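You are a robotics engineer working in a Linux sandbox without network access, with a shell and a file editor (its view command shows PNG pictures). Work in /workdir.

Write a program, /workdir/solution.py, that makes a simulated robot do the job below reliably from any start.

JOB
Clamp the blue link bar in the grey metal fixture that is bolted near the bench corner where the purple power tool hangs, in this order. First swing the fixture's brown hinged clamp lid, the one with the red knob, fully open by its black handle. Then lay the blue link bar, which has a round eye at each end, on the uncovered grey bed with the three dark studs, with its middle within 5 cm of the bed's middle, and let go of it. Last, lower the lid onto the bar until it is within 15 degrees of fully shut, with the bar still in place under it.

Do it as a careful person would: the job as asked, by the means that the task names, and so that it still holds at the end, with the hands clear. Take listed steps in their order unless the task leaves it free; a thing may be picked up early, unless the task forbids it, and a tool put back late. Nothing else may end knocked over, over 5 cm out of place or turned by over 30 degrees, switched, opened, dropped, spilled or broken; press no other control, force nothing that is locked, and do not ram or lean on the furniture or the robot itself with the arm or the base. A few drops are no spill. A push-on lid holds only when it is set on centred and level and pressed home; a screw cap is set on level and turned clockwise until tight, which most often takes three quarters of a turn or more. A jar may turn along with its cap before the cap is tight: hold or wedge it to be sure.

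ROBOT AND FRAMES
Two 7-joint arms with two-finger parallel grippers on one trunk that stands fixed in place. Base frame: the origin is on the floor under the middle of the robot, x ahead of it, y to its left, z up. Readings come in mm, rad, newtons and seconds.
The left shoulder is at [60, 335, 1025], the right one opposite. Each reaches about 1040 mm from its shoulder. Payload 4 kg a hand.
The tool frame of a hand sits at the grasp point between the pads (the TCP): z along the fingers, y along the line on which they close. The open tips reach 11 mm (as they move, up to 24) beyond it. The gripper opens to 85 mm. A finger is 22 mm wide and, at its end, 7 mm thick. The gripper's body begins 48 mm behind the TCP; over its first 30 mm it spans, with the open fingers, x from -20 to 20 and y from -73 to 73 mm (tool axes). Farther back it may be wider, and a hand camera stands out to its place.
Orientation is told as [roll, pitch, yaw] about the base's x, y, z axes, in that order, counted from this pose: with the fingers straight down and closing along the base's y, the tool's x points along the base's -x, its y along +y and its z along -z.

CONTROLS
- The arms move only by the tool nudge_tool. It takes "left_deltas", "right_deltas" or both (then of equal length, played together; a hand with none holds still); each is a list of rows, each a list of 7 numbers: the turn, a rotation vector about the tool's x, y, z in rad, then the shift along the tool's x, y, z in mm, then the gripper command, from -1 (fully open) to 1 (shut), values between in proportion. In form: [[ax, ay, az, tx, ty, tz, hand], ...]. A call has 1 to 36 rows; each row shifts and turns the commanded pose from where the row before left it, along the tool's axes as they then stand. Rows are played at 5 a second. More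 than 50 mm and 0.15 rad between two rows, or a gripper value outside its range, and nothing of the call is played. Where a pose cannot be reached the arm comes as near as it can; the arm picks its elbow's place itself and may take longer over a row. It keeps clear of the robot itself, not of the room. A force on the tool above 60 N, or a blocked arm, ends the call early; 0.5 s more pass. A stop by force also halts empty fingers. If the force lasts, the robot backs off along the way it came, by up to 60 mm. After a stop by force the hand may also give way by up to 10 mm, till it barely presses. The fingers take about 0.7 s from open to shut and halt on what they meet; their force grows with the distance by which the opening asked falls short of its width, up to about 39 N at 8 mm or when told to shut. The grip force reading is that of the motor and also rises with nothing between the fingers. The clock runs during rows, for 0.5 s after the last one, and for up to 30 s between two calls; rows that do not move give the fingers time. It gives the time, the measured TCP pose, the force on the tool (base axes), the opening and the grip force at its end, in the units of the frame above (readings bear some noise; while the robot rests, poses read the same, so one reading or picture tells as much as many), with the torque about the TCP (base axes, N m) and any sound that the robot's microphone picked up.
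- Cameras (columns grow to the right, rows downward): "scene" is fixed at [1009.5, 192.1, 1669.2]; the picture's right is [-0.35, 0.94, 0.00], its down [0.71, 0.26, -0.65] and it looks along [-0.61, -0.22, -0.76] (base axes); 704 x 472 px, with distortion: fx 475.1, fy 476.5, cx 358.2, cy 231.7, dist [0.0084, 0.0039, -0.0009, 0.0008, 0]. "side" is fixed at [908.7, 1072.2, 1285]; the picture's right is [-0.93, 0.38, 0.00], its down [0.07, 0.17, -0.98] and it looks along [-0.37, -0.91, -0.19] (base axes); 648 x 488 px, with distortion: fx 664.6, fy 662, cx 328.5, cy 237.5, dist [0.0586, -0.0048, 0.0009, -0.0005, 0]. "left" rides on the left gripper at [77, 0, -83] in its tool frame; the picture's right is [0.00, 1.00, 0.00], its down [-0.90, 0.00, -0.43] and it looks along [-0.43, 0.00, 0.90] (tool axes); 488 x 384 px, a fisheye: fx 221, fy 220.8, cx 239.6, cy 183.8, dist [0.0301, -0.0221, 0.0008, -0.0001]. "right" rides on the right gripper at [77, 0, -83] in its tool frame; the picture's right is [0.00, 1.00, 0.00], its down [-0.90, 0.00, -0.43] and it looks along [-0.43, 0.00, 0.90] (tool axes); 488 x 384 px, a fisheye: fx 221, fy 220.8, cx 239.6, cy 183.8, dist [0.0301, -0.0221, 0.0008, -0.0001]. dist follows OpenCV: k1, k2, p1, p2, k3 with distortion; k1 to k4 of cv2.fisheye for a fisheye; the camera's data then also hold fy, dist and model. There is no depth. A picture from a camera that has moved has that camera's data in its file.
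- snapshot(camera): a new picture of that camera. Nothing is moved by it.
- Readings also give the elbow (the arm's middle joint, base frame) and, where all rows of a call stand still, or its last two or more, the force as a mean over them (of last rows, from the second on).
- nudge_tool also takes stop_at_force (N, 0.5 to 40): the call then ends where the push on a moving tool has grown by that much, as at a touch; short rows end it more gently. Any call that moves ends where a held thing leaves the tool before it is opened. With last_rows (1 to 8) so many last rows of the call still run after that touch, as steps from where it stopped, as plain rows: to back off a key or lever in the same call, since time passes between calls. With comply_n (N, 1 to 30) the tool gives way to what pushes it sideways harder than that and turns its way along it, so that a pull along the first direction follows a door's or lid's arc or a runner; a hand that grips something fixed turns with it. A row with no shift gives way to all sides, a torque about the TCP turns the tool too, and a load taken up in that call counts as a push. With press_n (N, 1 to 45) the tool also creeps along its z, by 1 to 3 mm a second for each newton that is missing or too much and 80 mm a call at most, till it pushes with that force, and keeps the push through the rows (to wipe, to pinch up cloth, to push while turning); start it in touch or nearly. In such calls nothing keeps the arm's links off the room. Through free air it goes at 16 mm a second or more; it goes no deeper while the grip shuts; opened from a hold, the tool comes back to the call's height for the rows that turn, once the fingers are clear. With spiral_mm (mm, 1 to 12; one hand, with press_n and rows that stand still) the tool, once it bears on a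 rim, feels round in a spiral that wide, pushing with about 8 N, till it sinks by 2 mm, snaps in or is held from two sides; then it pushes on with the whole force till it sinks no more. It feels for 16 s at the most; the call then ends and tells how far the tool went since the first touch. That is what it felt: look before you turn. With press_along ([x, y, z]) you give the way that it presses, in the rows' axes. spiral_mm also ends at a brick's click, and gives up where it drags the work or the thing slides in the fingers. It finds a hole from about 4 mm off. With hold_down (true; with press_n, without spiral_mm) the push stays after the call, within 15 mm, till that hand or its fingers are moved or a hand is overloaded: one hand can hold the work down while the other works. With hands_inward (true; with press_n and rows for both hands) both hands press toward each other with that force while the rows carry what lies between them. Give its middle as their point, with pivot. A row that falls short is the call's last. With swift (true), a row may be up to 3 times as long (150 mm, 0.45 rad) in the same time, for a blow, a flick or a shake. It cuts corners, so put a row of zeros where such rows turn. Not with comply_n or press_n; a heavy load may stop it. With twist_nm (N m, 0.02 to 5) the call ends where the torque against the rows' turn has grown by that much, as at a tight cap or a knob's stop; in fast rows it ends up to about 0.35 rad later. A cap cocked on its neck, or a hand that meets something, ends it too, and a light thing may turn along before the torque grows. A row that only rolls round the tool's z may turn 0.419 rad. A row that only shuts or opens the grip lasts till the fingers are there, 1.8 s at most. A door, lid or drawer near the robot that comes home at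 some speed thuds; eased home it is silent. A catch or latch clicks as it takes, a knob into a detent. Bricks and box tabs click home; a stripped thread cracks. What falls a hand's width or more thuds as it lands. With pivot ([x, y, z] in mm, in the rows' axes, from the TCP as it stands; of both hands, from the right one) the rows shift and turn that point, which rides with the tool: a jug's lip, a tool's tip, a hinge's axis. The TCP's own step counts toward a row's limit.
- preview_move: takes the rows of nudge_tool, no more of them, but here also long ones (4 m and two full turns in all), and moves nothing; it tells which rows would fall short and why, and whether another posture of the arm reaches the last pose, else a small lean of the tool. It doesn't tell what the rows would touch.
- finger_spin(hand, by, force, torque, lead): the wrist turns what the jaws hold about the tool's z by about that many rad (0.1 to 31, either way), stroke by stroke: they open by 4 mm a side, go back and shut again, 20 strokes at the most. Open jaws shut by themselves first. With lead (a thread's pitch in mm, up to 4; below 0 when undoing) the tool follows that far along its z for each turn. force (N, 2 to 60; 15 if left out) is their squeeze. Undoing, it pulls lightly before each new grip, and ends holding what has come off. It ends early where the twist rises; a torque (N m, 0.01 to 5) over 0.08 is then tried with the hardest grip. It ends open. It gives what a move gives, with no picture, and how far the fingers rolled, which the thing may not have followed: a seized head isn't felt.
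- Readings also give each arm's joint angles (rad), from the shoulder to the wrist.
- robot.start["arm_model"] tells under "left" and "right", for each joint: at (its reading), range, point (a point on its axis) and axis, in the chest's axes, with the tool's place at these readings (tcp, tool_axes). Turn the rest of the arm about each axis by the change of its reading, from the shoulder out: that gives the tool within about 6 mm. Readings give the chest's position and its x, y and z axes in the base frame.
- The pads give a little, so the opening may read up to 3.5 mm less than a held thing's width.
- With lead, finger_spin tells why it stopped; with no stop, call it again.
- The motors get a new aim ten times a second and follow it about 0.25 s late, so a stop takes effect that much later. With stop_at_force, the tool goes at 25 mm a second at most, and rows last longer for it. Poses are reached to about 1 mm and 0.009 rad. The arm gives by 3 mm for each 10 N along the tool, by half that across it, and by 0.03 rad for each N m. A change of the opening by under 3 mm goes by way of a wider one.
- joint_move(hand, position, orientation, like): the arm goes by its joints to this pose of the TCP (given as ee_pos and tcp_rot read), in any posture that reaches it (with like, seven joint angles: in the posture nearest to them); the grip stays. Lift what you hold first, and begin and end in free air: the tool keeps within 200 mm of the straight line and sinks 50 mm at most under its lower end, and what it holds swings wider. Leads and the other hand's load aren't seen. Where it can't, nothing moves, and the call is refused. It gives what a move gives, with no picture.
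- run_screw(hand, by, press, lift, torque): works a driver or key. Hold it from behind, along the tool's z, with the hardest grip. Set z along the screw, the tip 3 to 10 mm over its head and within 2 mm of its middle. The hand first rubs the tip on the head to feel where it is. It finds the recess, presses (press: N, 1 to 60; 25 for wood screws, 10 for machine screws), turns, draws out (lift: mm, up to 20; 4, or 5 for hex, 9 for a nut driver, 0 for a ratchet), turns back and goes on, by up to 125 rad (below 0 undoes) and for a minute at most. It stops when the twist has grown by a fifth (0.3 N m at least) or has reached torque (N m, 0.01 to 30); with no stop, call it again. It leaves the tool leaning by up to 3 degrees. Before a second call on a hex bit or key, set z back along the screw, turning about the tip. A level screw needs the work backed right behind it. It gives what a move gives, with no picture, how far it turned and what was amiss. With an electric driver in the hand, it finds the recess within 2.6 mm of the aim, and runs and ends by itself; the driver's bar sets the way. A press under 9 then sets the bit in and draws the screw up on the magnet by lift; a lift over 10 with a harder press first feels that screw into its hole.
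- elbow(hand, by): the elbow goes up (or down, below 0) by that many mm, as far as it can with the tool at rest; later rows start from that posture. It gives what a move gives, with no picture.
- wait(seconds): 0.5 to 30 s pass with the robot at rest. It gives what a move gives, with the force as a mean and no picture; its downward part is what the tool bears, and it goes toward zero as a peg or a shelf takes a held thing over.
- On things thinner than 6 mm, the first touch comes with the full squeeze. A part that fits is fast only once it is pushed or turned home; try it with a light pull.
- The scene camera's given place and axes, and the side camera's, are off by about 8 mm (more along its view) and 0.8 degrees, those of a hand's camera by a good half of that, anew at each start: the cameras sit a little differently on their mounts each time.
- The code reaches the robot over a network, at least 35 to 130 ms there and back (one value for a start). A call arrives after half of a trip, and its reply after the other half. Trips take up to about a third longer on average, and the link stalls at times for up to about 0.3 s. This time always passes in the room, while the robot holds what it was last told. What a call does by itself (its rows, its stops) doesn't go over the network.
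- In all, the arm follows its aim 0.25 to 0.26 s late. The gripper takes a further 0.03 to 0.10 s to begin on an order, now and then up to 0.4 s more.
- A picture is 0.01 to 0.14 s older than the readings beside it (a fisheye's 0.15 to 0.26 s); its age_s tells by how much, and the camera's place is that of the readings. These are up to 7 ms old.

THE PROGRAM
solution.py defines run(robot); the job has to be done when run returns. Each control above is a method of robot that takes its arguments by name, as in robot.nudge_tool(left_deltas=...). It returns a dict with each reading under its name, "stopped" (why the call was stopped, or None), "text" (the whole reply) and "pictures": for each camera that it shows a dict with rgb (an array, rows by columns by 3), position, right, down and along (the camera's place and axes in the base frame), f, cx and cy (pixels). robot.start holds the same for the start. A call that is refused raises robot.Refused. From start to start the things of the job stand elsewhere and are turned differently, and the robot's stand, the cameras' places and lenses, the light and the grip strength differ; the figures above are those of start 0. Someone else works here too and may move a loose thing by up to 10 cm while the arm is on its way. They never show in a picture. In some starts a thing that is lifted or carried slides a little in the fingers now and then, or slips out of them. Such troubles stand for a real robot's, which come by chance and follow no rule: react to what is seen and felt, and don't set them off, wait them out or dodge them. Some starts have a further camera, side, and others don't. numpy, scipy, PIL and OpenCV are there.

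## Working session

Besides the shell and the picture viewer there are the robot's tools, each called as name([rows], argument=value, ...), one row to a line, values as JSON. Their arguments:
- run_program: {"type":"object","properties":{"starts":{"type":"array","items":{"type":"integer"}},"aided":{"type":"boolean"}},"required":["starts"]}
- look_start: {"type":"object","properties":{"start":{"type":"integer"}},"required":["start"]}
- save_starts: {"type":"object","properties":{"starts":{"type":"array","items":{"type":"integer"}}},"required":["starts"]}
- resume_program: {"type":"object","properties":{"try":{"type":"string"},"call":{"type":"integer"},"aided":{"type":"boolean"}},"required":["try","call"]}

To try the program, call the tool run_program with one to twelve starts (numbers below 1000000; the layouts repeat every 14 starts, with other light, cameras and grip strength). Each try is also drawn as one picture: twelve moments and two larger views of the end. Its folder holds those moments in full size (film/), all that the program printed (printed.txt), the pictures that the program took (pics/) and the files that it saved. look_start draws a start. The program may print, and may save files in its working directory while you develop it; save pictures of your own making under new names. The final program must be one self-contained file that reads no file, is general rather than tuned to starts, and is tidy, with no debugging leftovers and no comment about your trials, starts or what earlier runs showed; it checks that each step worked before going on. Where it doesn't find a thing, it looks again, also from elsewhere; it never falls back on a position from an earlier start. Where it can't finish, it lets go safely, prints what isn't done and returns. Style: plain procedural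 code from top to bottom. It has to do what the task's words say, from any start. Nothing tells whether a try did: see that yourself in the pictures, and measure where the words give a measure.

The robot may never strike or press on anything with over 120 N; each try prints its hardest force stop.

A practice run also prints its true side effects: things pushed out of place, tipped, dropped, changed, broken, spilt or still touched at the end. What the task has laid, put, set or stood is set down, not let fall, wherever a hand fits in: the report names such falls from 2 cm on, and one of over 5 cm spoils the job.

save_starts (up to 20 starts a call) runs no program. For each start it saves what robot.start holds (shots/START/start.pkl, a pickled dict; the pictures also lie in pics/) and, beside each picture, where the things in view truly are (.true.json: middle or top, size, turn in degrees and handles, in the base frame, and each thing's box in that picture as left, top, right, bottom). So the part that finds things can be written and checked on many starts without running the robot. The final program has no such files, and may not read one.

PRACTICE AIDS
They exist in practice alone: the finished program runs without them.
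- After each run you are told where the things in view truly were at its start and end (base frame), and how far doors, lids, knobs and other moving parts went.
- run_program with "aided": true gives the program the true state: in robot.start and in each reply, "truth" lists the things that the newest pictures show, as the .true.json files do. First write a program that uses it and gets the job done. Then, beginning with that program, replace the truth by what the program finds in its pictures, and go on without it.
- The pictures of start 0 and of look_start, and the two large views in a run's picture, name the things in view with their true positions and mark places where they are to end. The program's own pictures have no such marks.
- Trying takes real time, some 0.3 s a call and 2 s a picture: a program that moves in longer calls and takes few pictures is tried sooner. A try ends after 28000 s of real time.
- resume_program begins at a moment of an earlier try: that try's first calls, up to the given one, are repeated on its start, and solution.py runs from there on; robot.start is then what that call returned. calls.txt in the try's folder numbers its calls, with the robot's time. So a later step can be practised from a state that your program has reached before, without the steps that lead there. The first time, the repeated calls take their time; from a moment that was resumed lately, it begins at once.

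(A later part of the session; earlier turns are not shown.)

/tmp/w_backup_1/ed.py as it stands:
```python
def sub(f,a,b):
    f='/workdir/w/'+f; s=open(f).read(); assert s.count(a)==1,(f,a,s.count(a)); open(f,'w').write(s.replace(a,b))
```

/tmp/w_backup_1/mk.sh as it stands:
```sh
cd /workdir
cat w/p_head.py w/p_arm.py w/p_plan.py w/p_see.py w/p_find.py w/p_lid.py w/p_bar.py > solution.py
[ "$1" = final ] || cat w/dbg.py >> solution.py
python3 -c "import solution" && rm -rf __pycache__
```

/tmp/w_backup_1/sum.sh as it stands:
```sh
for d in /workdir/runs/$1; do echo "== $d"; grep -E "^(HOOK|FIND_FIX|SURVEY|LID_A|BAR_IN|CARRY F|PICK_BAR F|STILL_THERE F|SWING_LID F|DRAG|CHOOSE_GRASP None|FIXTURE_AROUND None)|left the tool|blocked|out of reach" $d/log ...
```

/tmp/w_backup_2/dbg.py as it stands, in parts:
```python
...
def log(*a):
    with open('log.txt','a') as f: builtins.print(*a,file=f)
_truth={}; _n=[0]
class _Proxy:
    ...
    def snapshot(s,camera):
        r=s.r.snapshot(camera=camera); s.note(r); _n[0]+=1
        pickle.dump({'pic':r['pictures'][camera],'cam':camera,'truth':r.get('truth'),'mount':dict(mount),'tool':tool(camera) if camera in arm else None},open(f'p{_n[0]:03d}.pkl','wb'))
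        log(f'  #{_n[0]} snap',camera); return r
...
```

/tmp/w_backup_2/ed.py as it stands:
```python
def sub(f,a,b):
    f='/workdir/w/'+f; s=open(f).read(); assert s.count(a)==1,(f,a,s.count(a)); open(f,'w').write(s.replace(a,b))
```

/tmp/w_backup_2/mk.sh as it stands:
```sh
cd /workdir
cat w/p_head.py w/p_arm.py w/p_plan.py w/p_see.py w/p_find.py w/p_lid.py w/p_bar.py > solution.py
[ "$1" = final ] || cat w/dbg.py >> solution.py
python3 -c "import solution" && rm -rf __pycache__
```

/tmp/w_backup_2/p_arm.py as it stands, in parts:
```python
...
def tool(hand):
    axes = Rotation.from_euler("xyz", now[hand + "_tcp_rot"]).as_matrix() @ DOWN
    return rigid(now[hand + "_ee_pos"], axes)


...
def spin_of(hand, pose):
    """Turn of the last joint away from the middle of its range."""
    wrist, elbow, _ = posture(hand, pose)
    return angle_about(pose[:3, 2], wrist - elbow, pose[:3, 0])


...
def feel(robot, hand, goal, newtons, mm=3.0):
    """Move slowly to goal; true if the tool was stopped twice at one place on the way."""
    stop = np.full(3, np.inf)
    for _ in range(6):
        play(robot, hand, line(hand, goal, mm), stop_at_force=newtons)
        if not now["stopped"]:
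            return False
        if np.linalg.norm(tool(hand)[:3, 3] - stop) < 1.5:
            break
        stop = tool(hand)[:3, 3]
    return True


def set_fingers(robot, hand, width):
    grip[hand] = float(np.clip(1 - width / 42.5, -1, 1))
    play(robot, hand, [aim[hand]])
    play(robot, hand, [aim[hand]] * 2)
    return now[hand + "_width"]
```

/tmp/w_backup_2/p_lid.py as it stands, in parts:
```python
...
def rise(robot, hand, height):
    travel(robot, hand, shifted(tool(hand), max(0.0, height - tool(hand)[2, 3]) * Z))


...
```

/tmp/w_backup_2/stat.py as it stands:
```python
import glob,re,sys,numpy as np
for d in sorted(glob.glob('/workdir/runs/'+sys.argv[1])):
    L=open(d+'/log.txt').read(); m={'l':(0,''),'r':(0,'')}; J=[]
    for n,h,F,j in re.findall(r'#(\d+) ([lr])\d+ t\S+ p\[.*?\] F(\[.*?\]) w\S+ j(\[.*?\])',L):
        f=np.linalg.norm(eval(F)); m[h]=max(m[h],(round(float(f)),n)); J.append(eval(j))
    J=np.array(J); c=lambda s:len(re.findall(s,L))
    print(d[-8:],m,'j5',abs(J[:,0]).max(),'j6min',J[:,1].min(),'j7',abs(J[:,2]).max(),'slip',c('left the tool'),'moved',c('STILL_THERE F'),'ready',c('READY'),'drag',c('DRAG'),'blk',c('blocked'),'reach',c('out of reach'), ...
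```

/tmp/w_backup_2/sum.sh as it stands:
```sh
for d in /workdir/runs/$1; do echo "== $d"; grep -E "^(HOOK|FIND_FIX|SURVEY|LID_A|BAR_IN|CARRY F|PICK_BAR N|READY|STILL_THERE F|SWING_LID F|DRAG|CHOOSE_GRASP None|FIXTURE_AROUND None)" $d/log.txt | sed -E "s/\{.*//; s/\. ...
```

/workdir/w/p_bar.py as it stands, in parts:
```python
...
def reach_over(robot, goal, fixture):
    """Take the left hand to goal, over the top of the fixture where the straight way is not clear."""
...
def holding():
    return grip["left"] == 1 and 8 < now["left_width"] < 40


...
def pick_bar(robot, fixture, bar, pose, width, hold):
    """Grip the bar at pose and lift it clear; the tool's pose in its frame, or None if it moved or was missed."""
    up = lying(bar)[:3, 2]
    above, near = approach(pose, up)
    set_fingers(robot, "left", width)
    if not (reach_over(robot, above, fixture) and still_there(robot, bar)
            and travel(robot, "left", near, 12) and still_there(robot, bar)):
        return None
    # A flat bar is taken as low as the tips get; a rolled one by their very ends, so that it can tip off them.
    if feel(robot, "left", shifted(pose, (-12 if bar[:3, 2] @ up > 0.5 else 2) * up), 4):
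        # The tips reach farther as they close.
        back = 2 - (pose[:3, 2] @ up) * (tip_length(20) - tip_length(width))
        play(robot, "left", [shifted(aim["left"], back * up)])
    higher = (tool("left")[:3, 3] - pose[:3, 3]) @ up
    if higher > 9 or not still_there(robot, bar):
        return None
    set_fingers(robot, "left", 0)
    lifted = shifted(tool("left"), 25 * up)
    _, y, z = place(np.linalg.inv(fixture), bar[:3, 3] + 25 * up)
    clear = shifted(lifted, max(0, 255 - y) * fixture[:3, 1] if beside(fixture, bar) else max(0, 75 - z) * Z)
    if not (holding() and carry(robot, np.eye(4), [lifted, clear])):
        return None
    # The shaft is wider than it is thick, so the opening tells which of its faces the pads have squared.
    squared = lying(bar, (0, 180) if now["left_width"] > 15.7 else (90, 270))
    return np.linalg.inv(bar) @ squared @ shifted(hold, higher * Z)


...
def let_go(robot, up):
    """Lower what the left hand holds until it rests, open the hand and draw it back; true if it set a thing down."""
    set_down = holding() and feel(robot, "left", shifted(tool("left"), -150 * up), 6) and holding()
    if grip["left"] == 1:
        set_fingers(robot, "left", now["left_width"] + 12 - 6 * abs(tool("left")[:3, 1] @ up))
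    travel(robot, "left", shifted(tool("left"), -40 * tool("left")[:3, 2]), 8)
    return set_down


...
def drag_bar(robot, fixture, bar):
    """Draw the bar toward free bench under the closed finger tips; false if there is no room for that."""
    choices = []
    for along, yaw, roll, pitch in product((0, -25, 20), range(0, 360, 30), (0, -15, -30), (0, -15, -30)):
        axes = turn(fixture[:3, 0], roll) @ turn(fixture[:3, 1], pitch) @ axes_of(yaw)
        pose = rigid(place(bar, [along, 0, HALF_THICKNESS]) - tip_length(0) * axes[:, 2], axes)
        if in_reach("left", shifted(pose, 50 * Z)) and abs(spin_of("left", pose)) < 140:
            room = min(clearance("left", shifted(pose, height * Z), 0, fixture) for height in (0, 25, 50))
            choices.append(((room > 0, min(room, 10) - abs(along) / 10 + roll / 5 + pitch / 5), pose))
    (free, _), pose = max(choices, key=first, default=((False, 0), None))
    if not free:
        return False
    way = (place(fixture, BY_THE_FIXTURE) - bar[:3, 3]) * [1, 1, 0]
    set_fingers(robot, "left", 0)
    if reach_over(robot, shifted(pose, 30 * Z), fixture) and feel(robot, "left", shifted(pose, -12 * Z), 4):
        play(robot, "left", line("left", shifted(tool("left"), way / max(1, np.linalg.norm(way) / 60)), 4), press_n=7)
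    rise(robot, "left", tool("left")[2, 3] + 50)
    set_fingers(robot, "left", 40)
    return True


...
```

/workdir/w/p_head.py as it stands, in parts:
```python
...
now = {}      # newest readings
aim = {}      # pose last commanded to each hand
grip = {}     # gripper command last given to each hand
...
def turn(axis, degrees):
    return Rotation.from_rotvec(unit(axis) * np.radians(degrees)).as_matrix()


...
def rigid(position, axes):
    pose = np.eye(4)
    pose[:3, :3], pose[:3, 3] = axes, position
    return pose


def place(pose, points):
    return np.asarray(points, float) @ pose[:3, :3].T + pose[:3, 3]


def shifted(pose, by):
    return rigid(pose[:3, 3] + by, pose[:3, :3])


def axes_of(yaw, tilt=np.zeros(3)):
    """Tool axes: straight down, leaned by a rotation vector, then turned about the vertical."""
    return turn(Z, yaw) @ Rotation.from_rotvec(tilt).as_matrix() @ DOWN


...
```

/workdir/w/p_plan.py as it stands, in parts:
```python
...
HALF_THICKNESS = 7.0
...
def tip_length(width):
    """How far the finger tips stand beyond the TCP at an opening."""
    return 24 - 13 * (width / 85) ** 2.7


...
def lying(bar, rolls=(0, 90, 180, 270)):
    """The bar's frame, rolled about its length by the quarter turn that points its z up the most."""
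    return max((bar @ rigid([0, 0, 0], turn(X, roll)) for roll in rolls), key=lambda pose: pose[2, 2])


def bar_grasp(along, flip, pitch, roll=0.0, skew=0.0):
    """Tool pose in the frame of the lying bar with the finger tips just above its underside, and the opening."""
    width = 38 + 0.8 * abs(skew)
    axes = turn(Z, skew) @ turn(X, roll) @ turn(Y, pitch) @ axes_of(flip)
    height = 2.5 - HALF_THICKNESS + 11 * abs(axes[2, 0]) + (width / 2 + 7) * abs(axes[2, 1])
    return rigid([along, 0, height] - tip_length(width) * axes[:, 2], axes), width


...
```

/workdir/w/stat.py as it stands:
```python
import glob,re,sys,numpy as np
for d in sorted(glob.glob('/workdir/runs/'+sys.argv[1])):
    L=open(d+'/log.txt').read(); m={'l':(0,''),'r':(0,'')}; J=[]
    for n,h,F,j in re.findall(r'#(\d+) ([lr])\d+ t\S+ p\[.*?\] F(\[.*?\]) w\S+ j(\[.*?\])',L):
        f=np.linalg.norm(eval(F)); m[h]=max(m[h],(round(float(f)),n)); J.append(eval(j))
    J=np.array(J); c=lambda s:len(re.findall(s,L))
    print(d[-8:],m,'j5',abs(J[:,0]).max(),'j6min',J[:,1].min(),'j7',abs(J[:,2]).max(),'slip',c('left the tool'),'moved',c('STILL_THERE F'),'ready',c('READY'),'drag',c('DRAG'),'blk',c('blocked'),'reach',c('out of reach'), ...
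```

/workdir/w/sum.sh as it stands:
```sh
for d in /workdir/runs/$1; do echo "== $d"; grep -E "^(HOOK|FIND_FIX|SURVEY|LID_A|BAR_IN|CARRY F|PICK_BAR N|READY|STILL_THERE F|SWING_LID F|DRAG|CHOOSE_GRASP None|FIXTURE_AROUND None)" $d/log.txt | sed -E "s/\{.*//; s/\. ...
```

View /tmp/a.png

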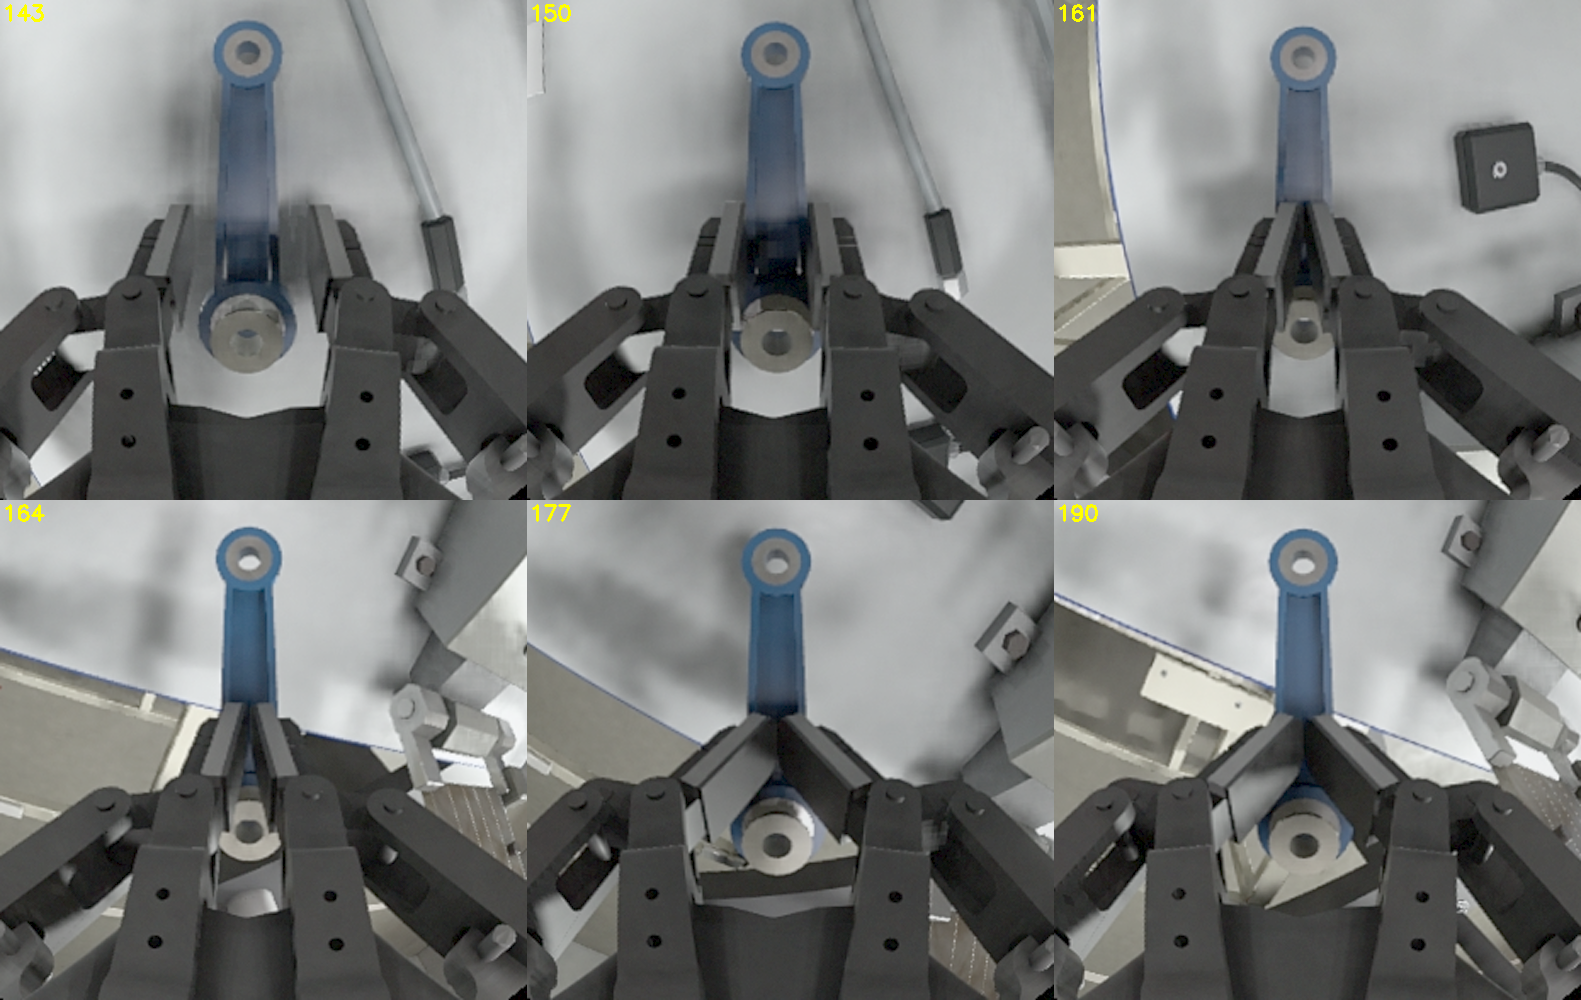

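```bash
cd /workdir && cat > solution.py <<'EOF'
def run(robot):
    s = robot.start
    print(repr(s.get("stopped")), s["time"], s["left_ee_pos"], s["left_width"], s["left_contact_force"])
EOF
```

```text
(no output)
```

resume_program(try="runs/019_start129554", call=126)

```text
start 129554: the program ran to its end; ended at 180 s after 0 calls; force stops 0; side effects: link is still touched; picture: runs/020_start129554/film.png
truly, at the start (base frame, mm): near fixture clamp middle [554.0, -40.0, 988.0], turned to -0.0 degrees (shut 0.0, open 95.0); link arm middle [883.0, 236.0, 907.0], turned -132.0 degrees; near fixture middle [606.0, -50.0, 970.0], turned -45.0 degrees; purple nutrunner bit middle [280.0, -209.0, 889.0], turned to 0.0 degrees (shut 0.0, open 360.0); near fixture swing stop middle [712.0, -24.0, 1043.0], turned to -90.0 degrees (shut -90.0, open 0.0); angle nutrunner middle [436.0, -365.0, 826.0], turned -45.0 degrees; sensor lead middle [694.0, -128.0, 931.0]
truly, at the end (base frame, mm): near fixture clamp middle [474.0, 40.0, 999.0], turned to 95.0 degrees (shut 0.0, open 95.0); link arm middle [692.0, 125.0, 941.0], turned -145.0 degrees; near fixture middle [606.0, -50.0, 970.0], turned -45.0 degrees; blue link arm bush middle [656.0, 101.0, 954.0], slid to 0.0 (shut 0.0, open 10.0); near fixture swing stop middle [712.0, -24.0, 1043.0], turned to -90.0 degrees (shut -90.0, open 0.0); round sensor connector middle [848.0, 118.0, 907.0], turned -45.0 degrees; sensor lead middle [694.0, -128.0, 931.0]; red tag middle [776.0, 362.0, 879.0], turned -45.0 degrees; purple nutrunner bit middle [280.0, -209.0, 889.0], turned to 0.0 degrees (shut 0.0, open 360.0); black sensor bracket middle [843.0, -171.0, 1003.0], turned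 -45.0 degrees; white plug middle [1010.0, 39.0, 951.0], turned -50.0 degrees; plywood jig middle [835.0, -244.0, 961.0], turned -45.0 degrees; angle nutrunner middle [436.0, -365.0, 826.0], turned -45.0 degrees; purple nutrunner trigger middle [523.0, -452.0, 857.0], turned to -0.0 degrees (shut 0.0, open 8.0)
truly, parts that move: near fixture clamp turns from 0 (shut) to 95 (open) degrees: -0 at the start, -0 to 95 on the way, 95 at the end; purple nutrunner bit turns from 0 (shut) to 360 (open) degrees: 0 at the start, 0 to 0 on the way, 0 at the end; near fixture swing stop turns from -90 (shut) to 0 (open) degrees: -90 at the start, -90 to -90 on the way, -90 at the end; purple nutrunner trigger turns from 0 (shut) to 8 (open) degrees: -0 at the start, -0 to -0 on the way, -0 at the end; blue link arm bush slides from 0 (shut) to 10 (open) mm: 0 at the start, 0 to 0 on the way, 0 at the end
None 180.4 [679.8, 117.1, 962.6] 21.0 [-0.6, 0.0, -0.4]
```

resume_program(try="runs/019_start129554", call=129)

```text
start 129554: the program ran to its end; ended at 186 s after 0 calls; force stops 0; side effects: link is still touched; picture: runs/021_start129554/film.png
truly, at the start (base frame, mm): near fixture clamp middle [554.0, -40.0, 988.0], turned to -0.0 degrees (shut 0.0, open 95.0); link arm middle [883.0, 236.0, 907.0], turned -132.0 degrees; near fixture middle [606.0, -50.0, 970.0], turned -45.0 degrees; purple nutrunner bit middle [280.0, -209.0, 889.0], turned to 0.0 degrees (shut 0.0, open 360.0); near fixture swing stop middle [712.0, -24.0, 1043.0], turned to -90.0 degrees (shut -90.0, open 0.0); angle nutrunner middle [436.0, -365.0, 826.0], turned -45.0 degrees; sensor lead middle [694.0, -128.0, 931.0]
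truly, at the end (base frame, mm): near fixture clamp middle [474.0, 40.0, 999.0], turned to 95.0 degrees (shut 0.0, open 95.0); link arm middle [693.0, 124.0, 907.0], turned -145.0 degrees; near fixture middle [606.0, -50.0, 970.0], turned -45.0 degrees; blue link arm bush middle [657.0, 99.0, 920.0], slid to 0.0 (shut 0.0, open 10.0); round sensor connector middle [848.0, 118.0, 907.0], turned -45.0 degrees; near fixture swing stop middle [712.0, -24.0, 1043.0], turned to -90.0 degrees (shut -90.0, open 0.0); sensor lead middle [694.0, -128.0, 931.0]; red tag middle [776.0, 362.0, 879.0], turned -45.0 degrees; purple nutrunner bit middle [280.0, -209.0, 889.0], turned to 0.0 degrees (shut 0.0, open 360.0); white plug middle [1010.0, 39.0, 951.0], turned -50.0 degrees; black sensor bracket middle [843.0, -171.0, 1003.0], turned -45.0 degrees; plywood jig middle [835.0, -244.0, 961.0], turned -45.0 degrees; angle nutrunner middle [436.0, -365.0, 826.0], turned -45.0 degrees; purple nutrunner trigger middle [523.0, -452.0, 857.0], turned to -0.0 degrees (shut 0.0, open 8.0)
truly, parts that move: near fixture clamp turns from 0 (shut) to 95 (open) degrees: -0 at the start, -0 to 95 on the way, 95 at the end; purple nutrunner bit turns from 0 (shut) to 360 (open) degrees: 0 at the start, 0 to 0 on the way, 0 at the end; near fixture swing stop turns from -90 (shut) to 0 (open) degrees: -90 at the start, -90 to -90 on the way, -90 at the end; blue link arm bush slides from 0 (shut) to 10 (open) mm: 0 at the start, 0 to 0 on the way, 0 at the end; purple nutrunner trigger turns from 0 (shut) to 8 (open) degrees: -0 at the start, -0 to -0 on the way, -0 at the end
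"stopped in row 3 (left hand): the force on the tool changed by as much as was asked; the commanded pose now lies on the row's line, as far along as the tool got" 186.2 [681.0, 115.8, 928.7] 21.0 [-0.4, 0.1, 0.5]
```

```bash
cd /workdir && cat > solution.py <<'EOF'
def run(robot):
    s = robot.start
    print(repr(s.get("stopped")), s["time"], s["left_ee_pos"], s["left_width"], s["left_contact_force"])
    robot.snapshot(camera="left")
EOF
python3 - <<'EOF'
import json,numpy as np
for n in (143,150,161):
    j=json.load(open(f'/workdir/runs/019_start129554/pics/{n}_left.json')); print(n,j['position'],j['along'])
EOF
ls runs/021_start129554; tail -5 runs/021_start129554/calls.txt
```

```text
143 [839.3, 202.9, 1035.4] [-0.0095, -0.007, -0.9999]
150 [839.6, 202.7, 1061.5] [-0.0092, -0.0014, -1.0]
161 [702.8, 131.1, 1079.4] [-0.0316, -0.0242, -0.9992]
calls.txt
film
film.png
printed.txt
solution.py
125 184.2 s nudge_tool
126 180.4 s nudge_tool
127 183.9 s nudge_tool
128 185.1 s nudge_tool
129 186.2 s nudge_tool
```

resume_program(try="runs/019_start129554", call=127)

```text
start 129554: the program ran to its end; ended at 184 s after 1 calls; force stops 0; side effects: link is still touched; picture: runs/022_start129554/film.png
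truly, at the start (base frame, mm): near fixture clamp middle [554.0, -40.0, 988.0], turned to -0.0 degrees (shut 0.0, open 95.0); link arm middle [883.0, 236.0, 907.0], turned -132.0 degrees; near fixture middle [606.0, -50.0, 970.0], turned -45.0 degrees; purple nutrunner bit middle [280.0, -209.0, 889.0], turned to 0.0 degrees (shut 0.0, open 360.0); near fixture swing stop middle [712.0, -24.0, 1043.0], turned to -90.0 degrees (shut -90.0, open 0.0); angle nutrunner middle [436.0, -365.0, 826.0], turned -45.0 degrees; sensor lead middle [694.0, -128.0, 931.0]
truly, at the end (base frame, mm): near fixture clamp middle [474.0, 40.0, 999.0], turned to 95.0 degrees (shut 0.0, open 95.0); link arm middle [693.0, 124.0, 907.0], turned -145.0 degrees; near fixture middle [606.0, -50.0, 970.0], turned -45.0 degrees; blue link arm bush middle [658.0, 99.0, 920.0], slid to 0.0 (shut 0.0, open 10.0); round sensor connector middle [848.0, 118.0, 907.0], turned -45.0 degrees; near fixture swing stop middle [712.0, -24.0, 1043.0], turned to -90.0 degrees (shut -90.0, open 0.0); sensor lead middle [694.0, -128.0, 931.0]; red tag middle [776.0, 362.0, 879.0], turned -45.0 degrees; purple nutrunner bit middle [280.0, -209.0, 889.0], turned to 0.0 degrees (shut 0.0, open 360.0); white plug middle [1010.0, 39.0, 951.0], turned -50.0 degrees; black sensor bracket middle [843.0, -171.0, 1003.0], turned -45.0 degrees; plywood jig middle [835.0, -244.0, 961.0], turned -45.0 degrees; angle nutrunner middle [436.0, -365.0, 826.0], turned -45.0 degrees; purple nutrunner trigger middle [523.0, -452.0, 857.0], turned to -0.0 degrees (shut 0.0, open 8.0)
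truly, parts that move: near fixture clamp turns from 0 (shut) to 95 (open) degrees: -0 at the start, -0 to 95 on the way, 95 at the end; purple nutrunner bit turns from 0 (shut) to 360 (open) degrees: 0 at the start, 0 to 0 on the way, 0 at the end; near fixture swing stop turns from -90 (shut) to 0 (open) degrees: -90 at the start, -90 to -90 on the way, -90 at the end; blue link arm bush slides from 0 (shut) to 10 (open) mm: 0 at the start, 0 to 0 on the way, 0 at the end; purple nutrunner trigger turns from 0 (shut) to 8 (open) degrees: -0 at the start, -0 to -0 on the way, -0 at the end
"stopped in row 14 (left hand): the force on the tool changed by as much as was asked; the commanded pose now lies on the row's line, as far along as the tool got" 183.9 [681.6, 115.6, 928.7] 21.0 [-0.4, 0.0, 0.7]
```

resume_program(try="runs/019_start129554", call=133)

```text
start 129554: the program ran to its end; ended at 191 s after 1 calls; force stops 0; side effects: link is still touched; picture: runs/023_start129554/film.png
truly, at the start (base frame, mm): near fixture clamp middle [554.0, -40.0, 988.0], turned to -0.0 degrees (shut 0.0, open 95.0); link arm middle [883.0, 236.0, 907.0], turned -132.0 degrees; near fixture middle [606.0, -50.0, 970.0], turned -45.0 degrees; purple nutrunner bit middle [280.0, -209.0, 889.0], turned to 0.0 degrees (shut 0.0, open 360.0); near fixture swing stop middle [712.0, -24.0, 1043.0], turned to -90.0 degrees (shut -90.0, open 0.0); angle nutrunner middle [436.0, -365.0, 826.0], turned -45.0 degrees; sensor lead middle [694.0, -128.0, 931.0]
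truly, at the end (base frame, mm): near fixture clamp middle [474.0, 40.0, 999.0], turned to 95.0 degrees (shut 0.0, open 95.0); link arm middle [679.0, 115.0, 944.0], turned -145.0 degrees; near fixture middle [606.0, -50.0, 970.0], turned -45.0 degrees; blue link arm bush middle [644.0, 90.0, 957.0], slid to 0.0 (shut 0.0, open 10.0); near fixture swing stop middle [712.0, -24.0, 1043.0], turned to -90.0 degrees (shut -90.0, open 0.0); round sensor connector middle [848.0, 118.0, 907.0], turned -45.0 degrees; sensor lead middle [694.0, -128.0, 931.0]; red tag middle [776.0, 362.0, 879.0], turned -45.0 degrees; black sensor bracket middle [843.0, -171.0, 1003.0], turned -45.0 degrees; purple nutrunner bit middle [280.0, -209.0, 889.0], turned to 0.0 degrees (shut 0.0, open 360.0); white plug middle [1010.0, 39.0, 951.0], turned -50.0 degrees; plywood jig middle [835.0, -244.0, 961.0], turned -45.0 degrees; angle nutrunner middle [436.0, -365.0, 826.0], turned -45.0 degrees; purple nutrunner trigger middle [523.0, -452.0, 857.0], turned to -0.0 degrees (shut 0.0, open 8.0)
truly, parts that move: near fixture clamp turns from 0 (shut) to 95 (open) degrees: -0 at the start, -0 to 95 on the way, 95 at the end; purple nutrunner bit turns from 0 (shut) to 360 (open) degrees: 0 at the start, 0 to 0 on the way, 0 at the end; near fixture swing stop turns from -90 (shut) to 0 (open) degrees: -90 at the start, -90 to -90 on the way, -90 at the end; blue link arm bush slides from 0 (shut) to 10 (open) mm: 0 at the start, 0 to 0 on the way, 0 at the end; purple nutrunner trigger turns from 0 (shut) to 8 (open) degrees: -0 at the start, -0 to -0 on the way, -0 at the end
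None 191.0 [667.3, 106.7, 966.2] 20.9 [-0.6, 0.0, -0.4]
```

```bash
cd /workdir && cat > /tmp/e.py <<'EOF'
exec(open('/workdir/w/ed.py').read())
sub('p_arm.py','''    """Move slowly to goal; true if the tool was stopped twice at one place on the way."""
    stop = np.full(3, np.inf)
''','''    """Move slowly to goal, or until a held thing is lost; true if the tool was stopped twice at one place."""
    stop, width = np.full(3, np.inf), now[hand + "_width"]
''')
sub('p_arm.py','''        if not now["stopped"]:
            return False
        if np.linalg.norm(tool(hand)[:3, 3] - stop)''','''        if not now["stopped"] or now[hand + "_width"] < width - 10:
            return False
        if np.linalg.norm(tool(hand)[:3, 3] - stop)''')
sub('p_bar.py','''-150 * up), 6) and holding()
    if grip["left"] == 1:
''','''-150 * up), 6)
    # Empty tips stay shut: spread inside the shaft's groove, they would take the bar along.
    if grip["left"] == 1 and now["left_width"] > 3:
''')
EOF
python3 /tmp/e.py
cat > w/hook3.py <<'EOF'

# ==== TEST HOOK: shut tips pressed into the groove and drawn back; then bars lost while being lowered
_find=find_bar; _first=[True]; _play=play; _lose=[]
def _true(robot,fixture):
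    robot.snapshot(camera='left'); t=_truth['link arm']; return place(np.linalg.inv(fixture),t['centre']).round(1),t['yaw'],t['tilt']
def find_bar(robot,fixture):
    bar=_find(robot,fixture)
    if _first:
        _first.clear()
        for along,pitch,newtons in ((10,0,6),(20,0,7),(0,0,7),(-10,0,7),(-25,0,7),(0,20,7),(10,-20,12)):
            pose=min((lying(bar)@rigid([along,0,HALF_THICKNESS]-tip_length(0)*(turn(Y,pitch)@axes_of(f))[:,2],turn(Y,pitch)@axes_of(f)) for f in (0,180)),key=lambda p:abs(spin_of('left',p)))
            set_fingers(robot,'left',0); reach_over(robot,shifted(pose,30*Z),fixture)
            feel(robot,'left',shifted(pose,-15*Z),newtons); depth=(tool('left')[2,3]-pose[2,3])
            play(robot,'left',[aim['left']]*5,press_n=7); depth2=(tool('left')[2,3]-pose[2,3])
            let_go(robot,Z)
            log('HOOK groove',along,pitch,round(depth,1),round(depth2,1),_true(robot,fixture))
        _lose.extend([8,3,11])
        bar=_find(robot,fixture)
    return bar
def play(robot,hand,path,**o):
    if hand=='left' and o.get('stop_at_force')==6 and holding() and _lose:
        _play(robot,hand,path[:_lose.pop(0)],**o)
        set_fingers(robot,'left',45); _play(robot,hand,[shifted(aim[hand],8*Z)]); set_fingers(robot,'left',0); now['stopped']='lost'
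        log('HOOK lost',now['left_width'],_true(robot,_truth['F'])); return False
    return _play(robot,hand,path,**o)
EOF
bash w/mk.sh && cat w/hook3.py >> solution.py && python3 -c "import solution"; rm -rf __pycache__
```

```text
(no output)
```

run_program(starts=[6,8], aided=true)

```text
start 6: the program ran to its end; ended at 265 s after 178 calls; force stops 0; side effects: link was dropped, not set down; picture: runs/024_start6/film.png
truly, at the start (base frame, mm): near fixture clamp middle [589.0, -75.0, 988.0], turned to -0.0 degrees (shut 0.0, open 95.0); link arm middle [688.0, 130.0, 907.0], turned -17.0 degrees; near fixture middle [641.0, -86.0, 970.0], turned -45.0 degrees; purple nutrunner bit middle [316.0, -244.0, 889.0], turned to 0.0 degrees (shut 0.0, open 360.0); angle nutrunner middle [471.0, -400.0, 826.0], turned -45.0 degrees; near fixture swing stop middle [747.0, -59.0, 1043.0], turned to -90.0 degrees (shut -90.0, open 0.0); sensor lead middle [729.0, -163.0, 931.0]; blue link arm bush middle [729.0, 118.0, 920.0], slid to 0.0 (shut 0.0, open 10.0); purple nutrunner trigger middle [558.0, -487.0, 857.0], turned to -0.0 degrees (shut 0.0, open 8.0)
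truly, at the end (base frame, mm): near fixture clamp middle [509.0, 5.0, 999.0], turned to 95.0 degrees (shut 0.0, open 95.0); link arm middle [579.0, 231.0, 643.0], turned 150.0 degrees; near fixture middle [641.0, -86.0, 970.0], turned -45.0 degrees; near fixture swing stop middle [747.0, -59.0, 1043.0], turned to -90.0 degrees (shut -90.0, open 0.0); purple nutrunner bit middle [316.0, -244.0, 889.0], turned to 0.0 degrees (shut 0.0, open 360.0); sensor lead middle [729.0, -163.0, 931.0]; angle nutrunner middle [471.0, -400.0, 826.0], turned -45.0 degrees; purple nutrunner trigger middle [558.0, -487.0, 857.0], turned to -0.0 degrees (shut 0.0, open 8.0); black sensor bracket middle [878.0, -207.0, 1003.0], turned -45.0 degrees
truly, parts that move: near fixture clamp turns from 0 (shut) to 95 (open) degrees: -0 at the start, -0 to 95 on the way, 95 at the end; purple nutrunner bit turns from 0 (shut) to 360 (open) degrees: 0 at the start, 0 to 0 on the way, 0 at the end; near fixture swing stop turns from -90 (shut) to 0 (open) degrees: -90 at the start, -90 to -90 on the way, -90 at the end; blue link arm bush slides from 0 (shut) to 10 (open) mm: 0 at the start, 0 to 0 on the way, 0 at the end; purple nutrunner trigger turns from 0 (shut) to 8 (open) degrees: -0 at the start, -0 to -0 on the way, -0 at the end
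Not done: laying the bar on the bed, lowering the lid onto the bar (the bar was not found).

start 8: the program ran to its end; ended at 539 s after 368 calls; force stops 0; side effects: none; picture: runs/024_start8/film.png
truly, at the start (base frame, mm): near fixture clamp middle [554.0, -40.0, 988.0], turned to -0.0 degrees (shut 0.0, open 95.0); link arm middle [707.0, 180.0, 907.0], turned 140.0 degrees; near fixture middle [606.0, -50.0, 970.0], turned -45.0 degrees; purple nutrunner bit middle [280.0, -209.0, 889.0], turned to 0.0 degrees (shut 0.0, open 360.0); blue link arm bush middle [674.0, 207.0, 920.0], slid to 0.0 (shut 0.0, open 10.0); near fixture swing stop middle [712.0, -24.0, 1043.0], turned to -90.0 degrees (shut -90.0, open 0.0); sensor lead middle [694.0, -128.0, 931.0]
truly, at the end (base frame, mm): near fixture clamp middle [552.0, -38.0, 991.0], turned to 2.9 degrees (shut 0.0, open 95.0); link arm middle [608.0, -51.0, 981.0], turned 45.0 degrees; near fixture middle [606.0, -50.0, 970.0], turned -45.0 degrees; purple nutrunner bit middle [280.0, -209.0, 889.0], turned to 0.0 degrees (shut 0.0, open 360.0); angle nutrunner middle [436.0, -365.0, 826.0], turned -45.0 degrees; purple nutrunner trigger middle [523.0, -452.0, 857.0], turned to -0.0 degrees (shut 0.0, open 8.0)
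truly, parts that move: near fixture clamp turns from 0 (shut) to 95 (open) degrees: -0 at the start, -0 to 95 on the way, 2.9 at the end; purple nutrunner bit turns from 0 (shut) to 360 (open) degrees: 0 at the start, 0 to 0 on the way, 0 at the end; blue link arm bush slides from 0 (shut) to 10 (open) mm: 0 at the start, 0 to 0 on the way, 0 at the end; near fixture swing stop turns from -90 (shut) to 0 (open) degrees: -90 at the start, -90 to -90 on the way, -90 at the end; purple nutrunner trigger turns from 0 (shut) to 8 (open) degrees: -0 at the start, -0 to -0 on the way, -0 at the end
Done: the lid rests on the bar, about 4 degrees from fully shut.
```

```bash
cd /workdir && bash w/sum.sh '024_*' 50; python3 w/stat.py '024_*'
```

```text
== /workdir/runs/024_start6
FIND_FIXTURE [[505.7,-70.5,942.3] yaw-45.2 tilt0] TRUE [[506,-71,942]]
LID_ANGLE (97,pic) TRUE [95]
B yaw-15.8 tilt0]F[-14,271,-35] T -17,0]
HOOK groove 10 0 -4.9 -4.9 (array([-11.6,272. ,-35.8]),-17,0)
HOOK groove 20 0 -1 -1.1 (array([-10.9,272.7,-35.8]),-17,0)
HOOK groove 0 0 -5.1 -5.2 (array([-10.9,272.7,-35.8]),-17,0)
HOOK groove -10 0 -4.9 -5 (array([-10.9,272.7,-35.8]),-17,0)
HOOK groove -25 0 -5 -5 (array([-12.3,272.7, -1.8]),-16,1)
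HOOK groove 0 20 6.7 5.2 (array([ 10.4,283.8,  7.2]),-16,3)
HOOK groove 10 -20 -1.2 -1.2 (array([  7.6,283.8, -2.8]),-16,1)
BAR_IN None T -20,22]
BAR_IN None T -18,25]
BAR_IN None T 150,0]
slips 0 blocked 0 reach 0 leant 0
== /workdir/runs/024_start8
FIND_FIXTURE [[469.6,-35,942.9] yaw-45.3 tilt0] TRUE [[470,-36,942]]
LID_ANGLE (97,pic) TRUE [95]
B yaw140.2 tilt0]F[15,321,-35] T 140,0]
HOOK groove 10 0 -5.6 -5.6 (array([ 18.9,322.1,-36.4]),141,0)
HOOK groove 20 0 -1.3 -1.4 (array([ 18.2,321.4,-36.4]),141,0)
HOOK groove 0 0 -5.5 -5.6 (array([ 19.6,321.4,-36.4]),141,0)
HOOK groove -10 0 -5.6 -5.6 (array([ 19.6,321.4,-36.4]),141,0)
HOOK groove -25 0 -2.8 -5.8 (array([ 20.3,323.5, -0.4]),141,2)
HOOK groove 0 20 16.8 15.8 (array([-14.4,318.7, 10.6]),140,17)
HOOK groove 10 -20 1.3 0.4 (array([ -9.4,319.4,-36.4]),146,0)
B yaw146.5 tilt0]F[-12,319,-35] T 146,0]
HOOK lost 0 (array([105.9, 90. , 37.1]),53,21)
B yaw53.4 tilt20]F[105,90,38] T 53,21]
HOOK lost 0 (array([69.8,91.9,33.1]),102,98)
B yaw101.9 tilt79.5]F[69,92,34] T 102,98]
HOOK lost 0.1 (array([ 47.6,272.8,-35.9]),166,0)
BAR_IN None T 166,0]
B yaw165.9 tilt0]F[48,274,-35] T 166,0]
STILL_THERE False 
PICK_BAR None 
B yaw-175.7 tilt0]F[20,357,-35] T -176,0]
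B yaw44.7 tilt20]F[108,87,40] T 45,21]
LID_ANGLE (4,pic) TRUE [2.9]
slips 0 blocked 0 reach 0 leant 1
4_start6 {'l': (8, '93'), 'r': (12, '27')} j5 64 j6min 54 j7 150 slip 0 moved 0 ready 0 drag 0 blk 0 reach 0 leant 0 jm 0 none 3 thud 0 side 1
4_start8 {'l': (8, '93'), 'r': (14, '27')} j5 98 j6min 55 j7 156 slip 0 moved 1 ready 1 drag 0 blk 0 reach 0 leant 1 jm 0 none 1 thud 0 side 1
```

```bash
cd /workdir && cat > /tmp/e.py <<'EOF'
exec(open('/workdir/w/ed.py').read())
sub('p_bar.py','''    """Draw the bar toward free bench under the closed finger tips; false if there is no room for that."""
    choices = []
''','''    """Draw the bar toward free bench under the finger tips; false if there is no room for that."""
    width = 8  # Shut tips would wedge in the shaft's groove.
    choices = []
''')
sub('p_bar.py','- tip_length(0) * axes[:, 2], axes)','- tip_length(width) * axes[:, 2], axes)')
sub('p_bar.py','shifted(pose, height * Z), 0, fixture)','shifted(pose, height * Z), width, fixture)')
sub('p_bar.py','''    set_fingers(robot, "left", 0)
    if reach_over(robot, shifted(pose, 30 * Z)''','''    set_fingers(robot, "left", width)
    if reach_over(robot, shifted(pose, 30 * Z)''')
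sub('p_bar.py','''    rise(robot, "left", tool("left")[2, 3] + 50)
    set_fingers(robot, "left", 40)
''','''    rise(robot, "left", tool("left")[2, 3] + 50)
''')
EOF
python3 /tmp/e.py
cat > w/hook4.py <<'EOF'

# ==== TEST HOOK: drags, and parted tips pressed on the groove
_find=find_bar; _first=[True]
def _true(robot,fixture):
    robot.snapshot(camera='left'); t=_truth['link arm']; return place(np.linalg.inv(fixture),t['centre']).round().tolist(),t['yaw'],t['tilt']
def find_bar(robot,fixture):
    bar=_find(robot,fixture)
    if _first:
        _first.clear()
        for k in range(3):
            drag_bar(robot,fixture,lying(bar)); log('HOOK dragged',_true(robot,fixture)); bar=_find(robot,fixture)
        for along,pitch,side,yaw in ((-25,0,0,0),(-25,0,3,0),(-25,15,0,0),(0,0,6,0),(-25,0,0,30),(-25,-25,0,90)):
            ax=lambda f: turn(Y,pitch)@axes_of(f+yaw)
            pose=min((lying(bar)@rigid([along,side,HALF_THICKNESS]-tip_length(8)*ax(f)[:,2],ax(f)) for f in (0,180)),key=lambda p:abs(spin_of('left',p)))
            set_fingers(robot,'left',8); reach_over(robot,shifted(pose,30*Z),fixture)
            feel(robot,'left',shifted(pose,-15*Z),4)
            play(robot,'left',[aim['left']]*5,press_n=7); depth2=(tool('left')[2,3]-pose[2,3])
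            rise(robot,'left',tool('left')[2,3]+50)
            log('HOOK groove',along,pitch,side,yaw,round(depth2,1),_true(robot,fixture))
        bar=_find(robot,fixture)
    return bar
EOF
bash w/mk.sh && cat w/hook4.py >> solution.py && python3 -c "import solution"; rm -rf __pycache__
```

```text
(no output)
```

run_program(starts=[3,6,10], aided=true)

```text
start 3: the program ran to its end; ended at 394 s after 263 calls; force stops 0; side effects: none; picture: runs/025_start3/film.png
truly, at the start (base frame, mm): near fixture clamp middle [483.0, -40.0, 988.0], turned to -0.0 degrees (shut 0.0, open 95.0); link arm middle [818.0, 307.0, 907.0], turned 72.0 degrees; near fixture middle [535.0, -50.0, 970.0], turned -45.0 degrees; near fixture swing stop middle [641.0, -24.0, 1043.0], turned to -90.0 degrees (shut -90.0, open 0.0); purple nutrunner bit middle [210.0, -209.0, 889.0], turned to 0.0 degrees (shut 0.0, open 360.0); sensor lead middle [623.0, -128.0, 931.0]; red tag middle [706.0, 362.0, 879.0], turned -45.0 degrees
truly, at the end (base frame, mm): near fixture clamp middle [481.0, -38.0, 991.0], turned to 2.9 degrees (shut 0.0, open 95.0); link arm middle [535.0, -54.0, 982.0], turned 45.0 degrees; near fixture middle [535.0, -50.0, 970.0], turned -45.0 degrees; purple nutrunner bit middle [210.0, -209.0, 889.0], turned to 0.0 degrees (shut 0.0, open 360.0); angle nutrunner middle [365.0, -365.0, 826.0], turned -45.0 degrees; purple nutrunner trigger middle [452.0, -452.0, 857.0], turned to -0.0 degrees (shut 0.0, open 8.0); blue link arm bush middle [562.0, -21.0, 993.0], slid to 0.0 (shut 0.0, open 10.0); sensor lead middle [623.0, -128.0, 931.0]
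truly, parts that move: near fixture clamp turns from 0 (shut) to 95 (open) degrees: -0 at the start, -0 to 95 on the way, 2.9 at the end; near fixture swing stop turns from -90 (shut) to 0 (open) degrees: -90 at the start, -90 to -90 on the way, -90 at the end; purple nutrunner bit turns from 0 (shut) to 360 (open) degrees: 0 at the start, 0 to 0 on the way, 0 at the end; purple nutrunner trigger turns from 0 (shut) to 8 (open) degrees: -0 at the start, -0 to -0 on the way, -0 at the end; blue link arm bush slides from 0 (shut) to 10 (open) mm: 0 at the start, 0 to 0 on the way, 0 at the end
Done: the lid rests on the bar, about 4 degrees from fully shut.

start 6: the program ran to its end; ended at 673 s after 447 calls; force stops 0; side effects: none; picture: runs/025_start6/film.png
truly, at the start (base frame, mm): near fixture clamp middle [589.0, -75.0, 988.0], turned to -0.0 degrees (shut 0.0, open 95.0); link arm middle [688.0, 130.0, 907.0], turned -17.0 degrees; near fixture middle [641.0, -86.0, 970.0], turned -45.0 degrees; purple nutrunner bit middle [316.0, -244.0, 889.0], turned to 0.0 degrees (shut 0.0, open 360.0); angle nutrunner middle [471.0, -400.0, 826.0], turned -45.0 degrees; near fixture swing stop middle [747.0, -59.0, 1043.0], turned to -90.0 degrees (shut -90.0, open 0.0); sensor lead middle [729.0, -163.0, 931.0]; blue link arm bush middle [729.0, 118.0, 920.0], slid to 0.0 (shut 0.0, open 10.0); purple nutrunner trigger middle [558.0, -487.0, 857.0], turned to -0.0 degrees (shut 0.0, open 8.0)
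truly, at the end (base frame, mm): near fixture clamp middle [587.0, -73.0, 991.0], turned to 2.9 degrees (shut 0.0, open 95.0); link arm middle [643.0, -87.0, 982.0], turned 44.0 degrees; near fixture middle [641.0, -86.0, 970.0], turned -45.0 degrees; purple nutrunner bit middle [316.0, -244.0, 889.0], turned to 0.0 degrees (shut 0.0, open 360.0); angle nutrunner middle [471.0, -400.0, 826.0], turned -45.0 degrees; purple nutrunner trigger middle [558.0, -487.0, 857.0], turned to -0.0 degrees (shut 0.0, open 8.0)
truly, parts that move: near fixture clamp turns from 0 (shut) to 95 (open) degrees: -0 at the start, -0 to 95 on the way, 2.9 at the end; purple nutrunner bit turns from 0 (shut) to 360 (open) degrees: 0 at the start, 0 to 0 on the way, 0 at the end; near fixture swing stop turns from -90 (shut) to 0 (open) degrees: -90 at the start, -90 to -90 on the way, -90 at the end; blue link arm bush slides from 0 (shut) to 10 (open) mm: 0 at the start, 0 to 0 on the way, 0 at the end; purple nutrunner trigger turns from 0 (shut) to 8 (open) degrees: -0 at the start, -0 to -0 on the way, -0 at the end
Done: the lid rests on the bar, about 3 degrees from fully shut.

start 10: the program ran to its end; ended at 387 s after 262 calls; force stops 0; side effects: none; picture: runs/025_start10/film.png
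truly, at the start (base frame, mm): near fixture clamp middle [589.0, -4.0, 988.0], turned to -0.0 degrees (shut 0.0, open 95.0); link arm middle [814.0, 235.0, 907.0], turned 63.0 degrees; near fixture middle [641.0, -15.0, 970.0], turned -45.0 degrees; purple nutrunner bit middle [316.0, -174.0, 889.0], turned to 0.0 degrees (shut 0.0, open 360.0); angle nutrunner middle [471.0, -330.0, 826.0], turned -45.0 degrees; sensor lead middle [729.0, -92.0, 931.0]; near fixture swing stop middle [747.0, 12.0, 1043.0], turned to -90.0 degrees (shut -90.0, open 0.0); purple nutrunner trigger middle [558.0, -417.0, 857.0], turned to -0.0 degrees (shut 0.0, open 8.0)
truly, at the end (base frame, mm): near fixture clamp middle [587.0, -3.0, 991.0], turned to 2.9 degrees (shut 0.0, open 95.0); link arm middle [641.0, -18.0, 981.0], turned 46.0 degrees; near fixture middle [641.0, -15.0, 970.0], turned -45.0 degrees; purple nutrunner bit middle [316.0, -174.0, 889.0], turned to 0.0 degrees (shut 0.0, open 360.0); angle nutrunner middle [471.0, -330.0, 826.0], turned -45.0 degrees; purple nutrunner trigger middle [558.0, -417.0, 857.0], turned to -0.0 degrees (shut 0.0, open 8.0)
truly, parts that move: near fixture clamp turns from 0 (shut) to 95 (open) degrees: -0 at the start, -0 to 95 on the way, 2.9 at the end; purple nutrunner bit turns from 0 (shut) to 360 (open) degrees: 0 at the start, 0 to 0 on the way, 0 at the end; near fixture swing stop turns from -90 (shut) to 0 (open) degrees: -90 at the start, -90 to -90 on the way, -90 at the end; purple nutrunner trigger turns from 0 (shut) to 8 (open) degrees: -0 at the start, -0 to -0 on the way, -0 at the end; blue link arm bush slides from 0 (shut) to 10 (open) mm: 0 at the start, 0 to 0 on the way, 0 at the end
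Done: the lid rests on the bar, about 4 degrees from fully shut.
```

```bash
cd /workdir && bash w/sum.sh '025_*' 50 | grep -v "FIND_F\|LID_A\|DRAG_BAR True"; python3 w/stat.py '025_*'
```

```text
== /workdir/runs/025_start10
B yaw63.3 tilt0]F[52,386,-34] T 63,0]
HOOK dragged ([60,340,-36],62,0)
B yaw61.9 tilt0]F[59,341,-34] T 62,0]
HOOK dragged ([59,290,-36],62,0)
B yaw62.3 tilt0]F[59,292,-34] T 62,0]
HOOK dragged ([56,284,-36],63,0)
B yaw62.9 tilt0]F[55,285,-34] T 63,0]
HOOK groove -25 0 0 0 -0.8 ([58,285,-36],62,0)
HOOK groove -25 0 3 0 -1.9 ([58,285,-36],62,0)
HOOK groove -25 15 0 0 2 ([57,285,-36],60,0)
HOOK groove 0 0 6 0 -4.8 ([57,285,-36],61,0)
HOOK groove -25 0 0 30 -0.6 ([57,285,-36],61,0)
HOOK groove -25 -25 0 90 6.6 ([57,285,-36],61,0)
B yaw60.5 tilt0]F[56,286,-34] T 61,0]
B yaw45.6 tilt20]F[108,83,40] T 46,21]
slips 0 blocked 0 reach 0 leant 0
== /workdir/runs/025_start3
B yaw71.4 tilt0]F[56,539,-35] T 72,0]
HOOK dragged ([58,486,-35],67,0)
B yaw66.5 tilt0]F[58,486,-35] T 67,0]
HOOK dragged ([65,433,-35],67,0)
B yaw67 tilt0]F[66,433,-35] T 67,0]
HOOK dragged ([70,381,-35],68,0)
B yaw67.5 tilt0]F[71,381,-35] T 68,0]
HOOK groove -25 0 0 0 -0.5 ([71,381,-35],68,0)
HOOK groove -25 0 3 0 -0.3 ([71,381,-35],68,0)
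HOOK groove -25 15 0 0 2.3 ([71,381,-35],68,0)
HOOK groove 0 0 6 0 -4.3 ([71,381,-35],67,0)
HOOK groove -25 0 0 30 -0 ([71,381,-35],67,0)
HOOK groove -25 -25 0 90 3.1 ([71,383,-35],67,0)
B yaw67.1 tilt0]F[72,383,-35] T 67,0]
B yaw43.9 tilt20]F[109,83,39] T 45,21]
slips 0 blocked 0 reach 0 leant 0
== /workdir/runs/025_start6
B yaw-15.9 tilt0]F[-14,272,-36] T -17,0]
HOOK dragged ([20,278,-35],-16,0)
B yaw-15.6 tilt0]F[19,278,-36] T -16,0]
HOOK dragged ([37,279,-35],-16,0)
B yaw-15.4 tilt0]F[36,280,-36] T -16,0]
HOOK dragged ([43,279,-35],-16,0)
B yaw-15.5 tilt0]F[41,280,-36] T -16,0]
HOOK groove -25 0 0 0 -0 ([43,279,-35],-16,0)
HOOK groove -25 0 3 0 -0.8 ([43,279,-35],-16,0)
HOOK groove -25 15 0 0 -12.2 ([47,262,-35],1,0)
HOOK groove 0 0 6 0 -0.6 ([46,263,-35],1,0)
HOOK groove -25 0 0 30 -5.8 ([48,263,-35],2,0)
HOOK groove -25 -25 0 90 -4.2 ([50,264,-35],2,0)
B yaw2.6 tilt0]F[48,263,-36] T 2,0]
CARRY False 
B yaw61.1 tilt89.6]F[57,273,-29] T 61,90]
CARRY False 
PICK_BAR None 
B yaw42.5 tilt89.7]F[54,272,-29] T 42,90]
CARRY False 
PICK_BAR None 
B yaw44.3 tilt89.2]F[47,268,-29] T 44,90]
B yaw43.9 tilt90]F[48,277,-27] T 44,90]
CARRY False 
PICK_BAR None 
B yaw41.9 tilt89.8]F[58,277,-27] T 42,90]
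BAR_IN None T -166,0]
B yaw-165 tilt0]F[45,277,-36] T -166,0]
B yaw44 tilt20]F[109,86,38] T 44,21]
slips 4 blocked 0 reach 2 leant 0
_start10 {'l': (9, '96'), 'r': (13, '27')} j5 59 j6min 47 j7 150 slip 0 moved 0 ready 0 drag 3 blk 0 reach 0 leant 0 jm 0 none 0 thud 0 side 1
5_start3 {'l': (9, '117'), 'r': (15, '27')} j5 43 j6min 49 j7 163 slip 0 moved 0 ready 0 drag 3 blk 0 reach 0 leant 0 jm 0 none 0 thud 0 side 1
5_start6 {'l': (16, '150'), 'r': (13, '27')} j5 65 j6min 43 j7 150 slip 4 moved 0 ready 1 drag 4 blk 0 reach 2 leant 0 jm 0 none 1 thud 0 side 1
```

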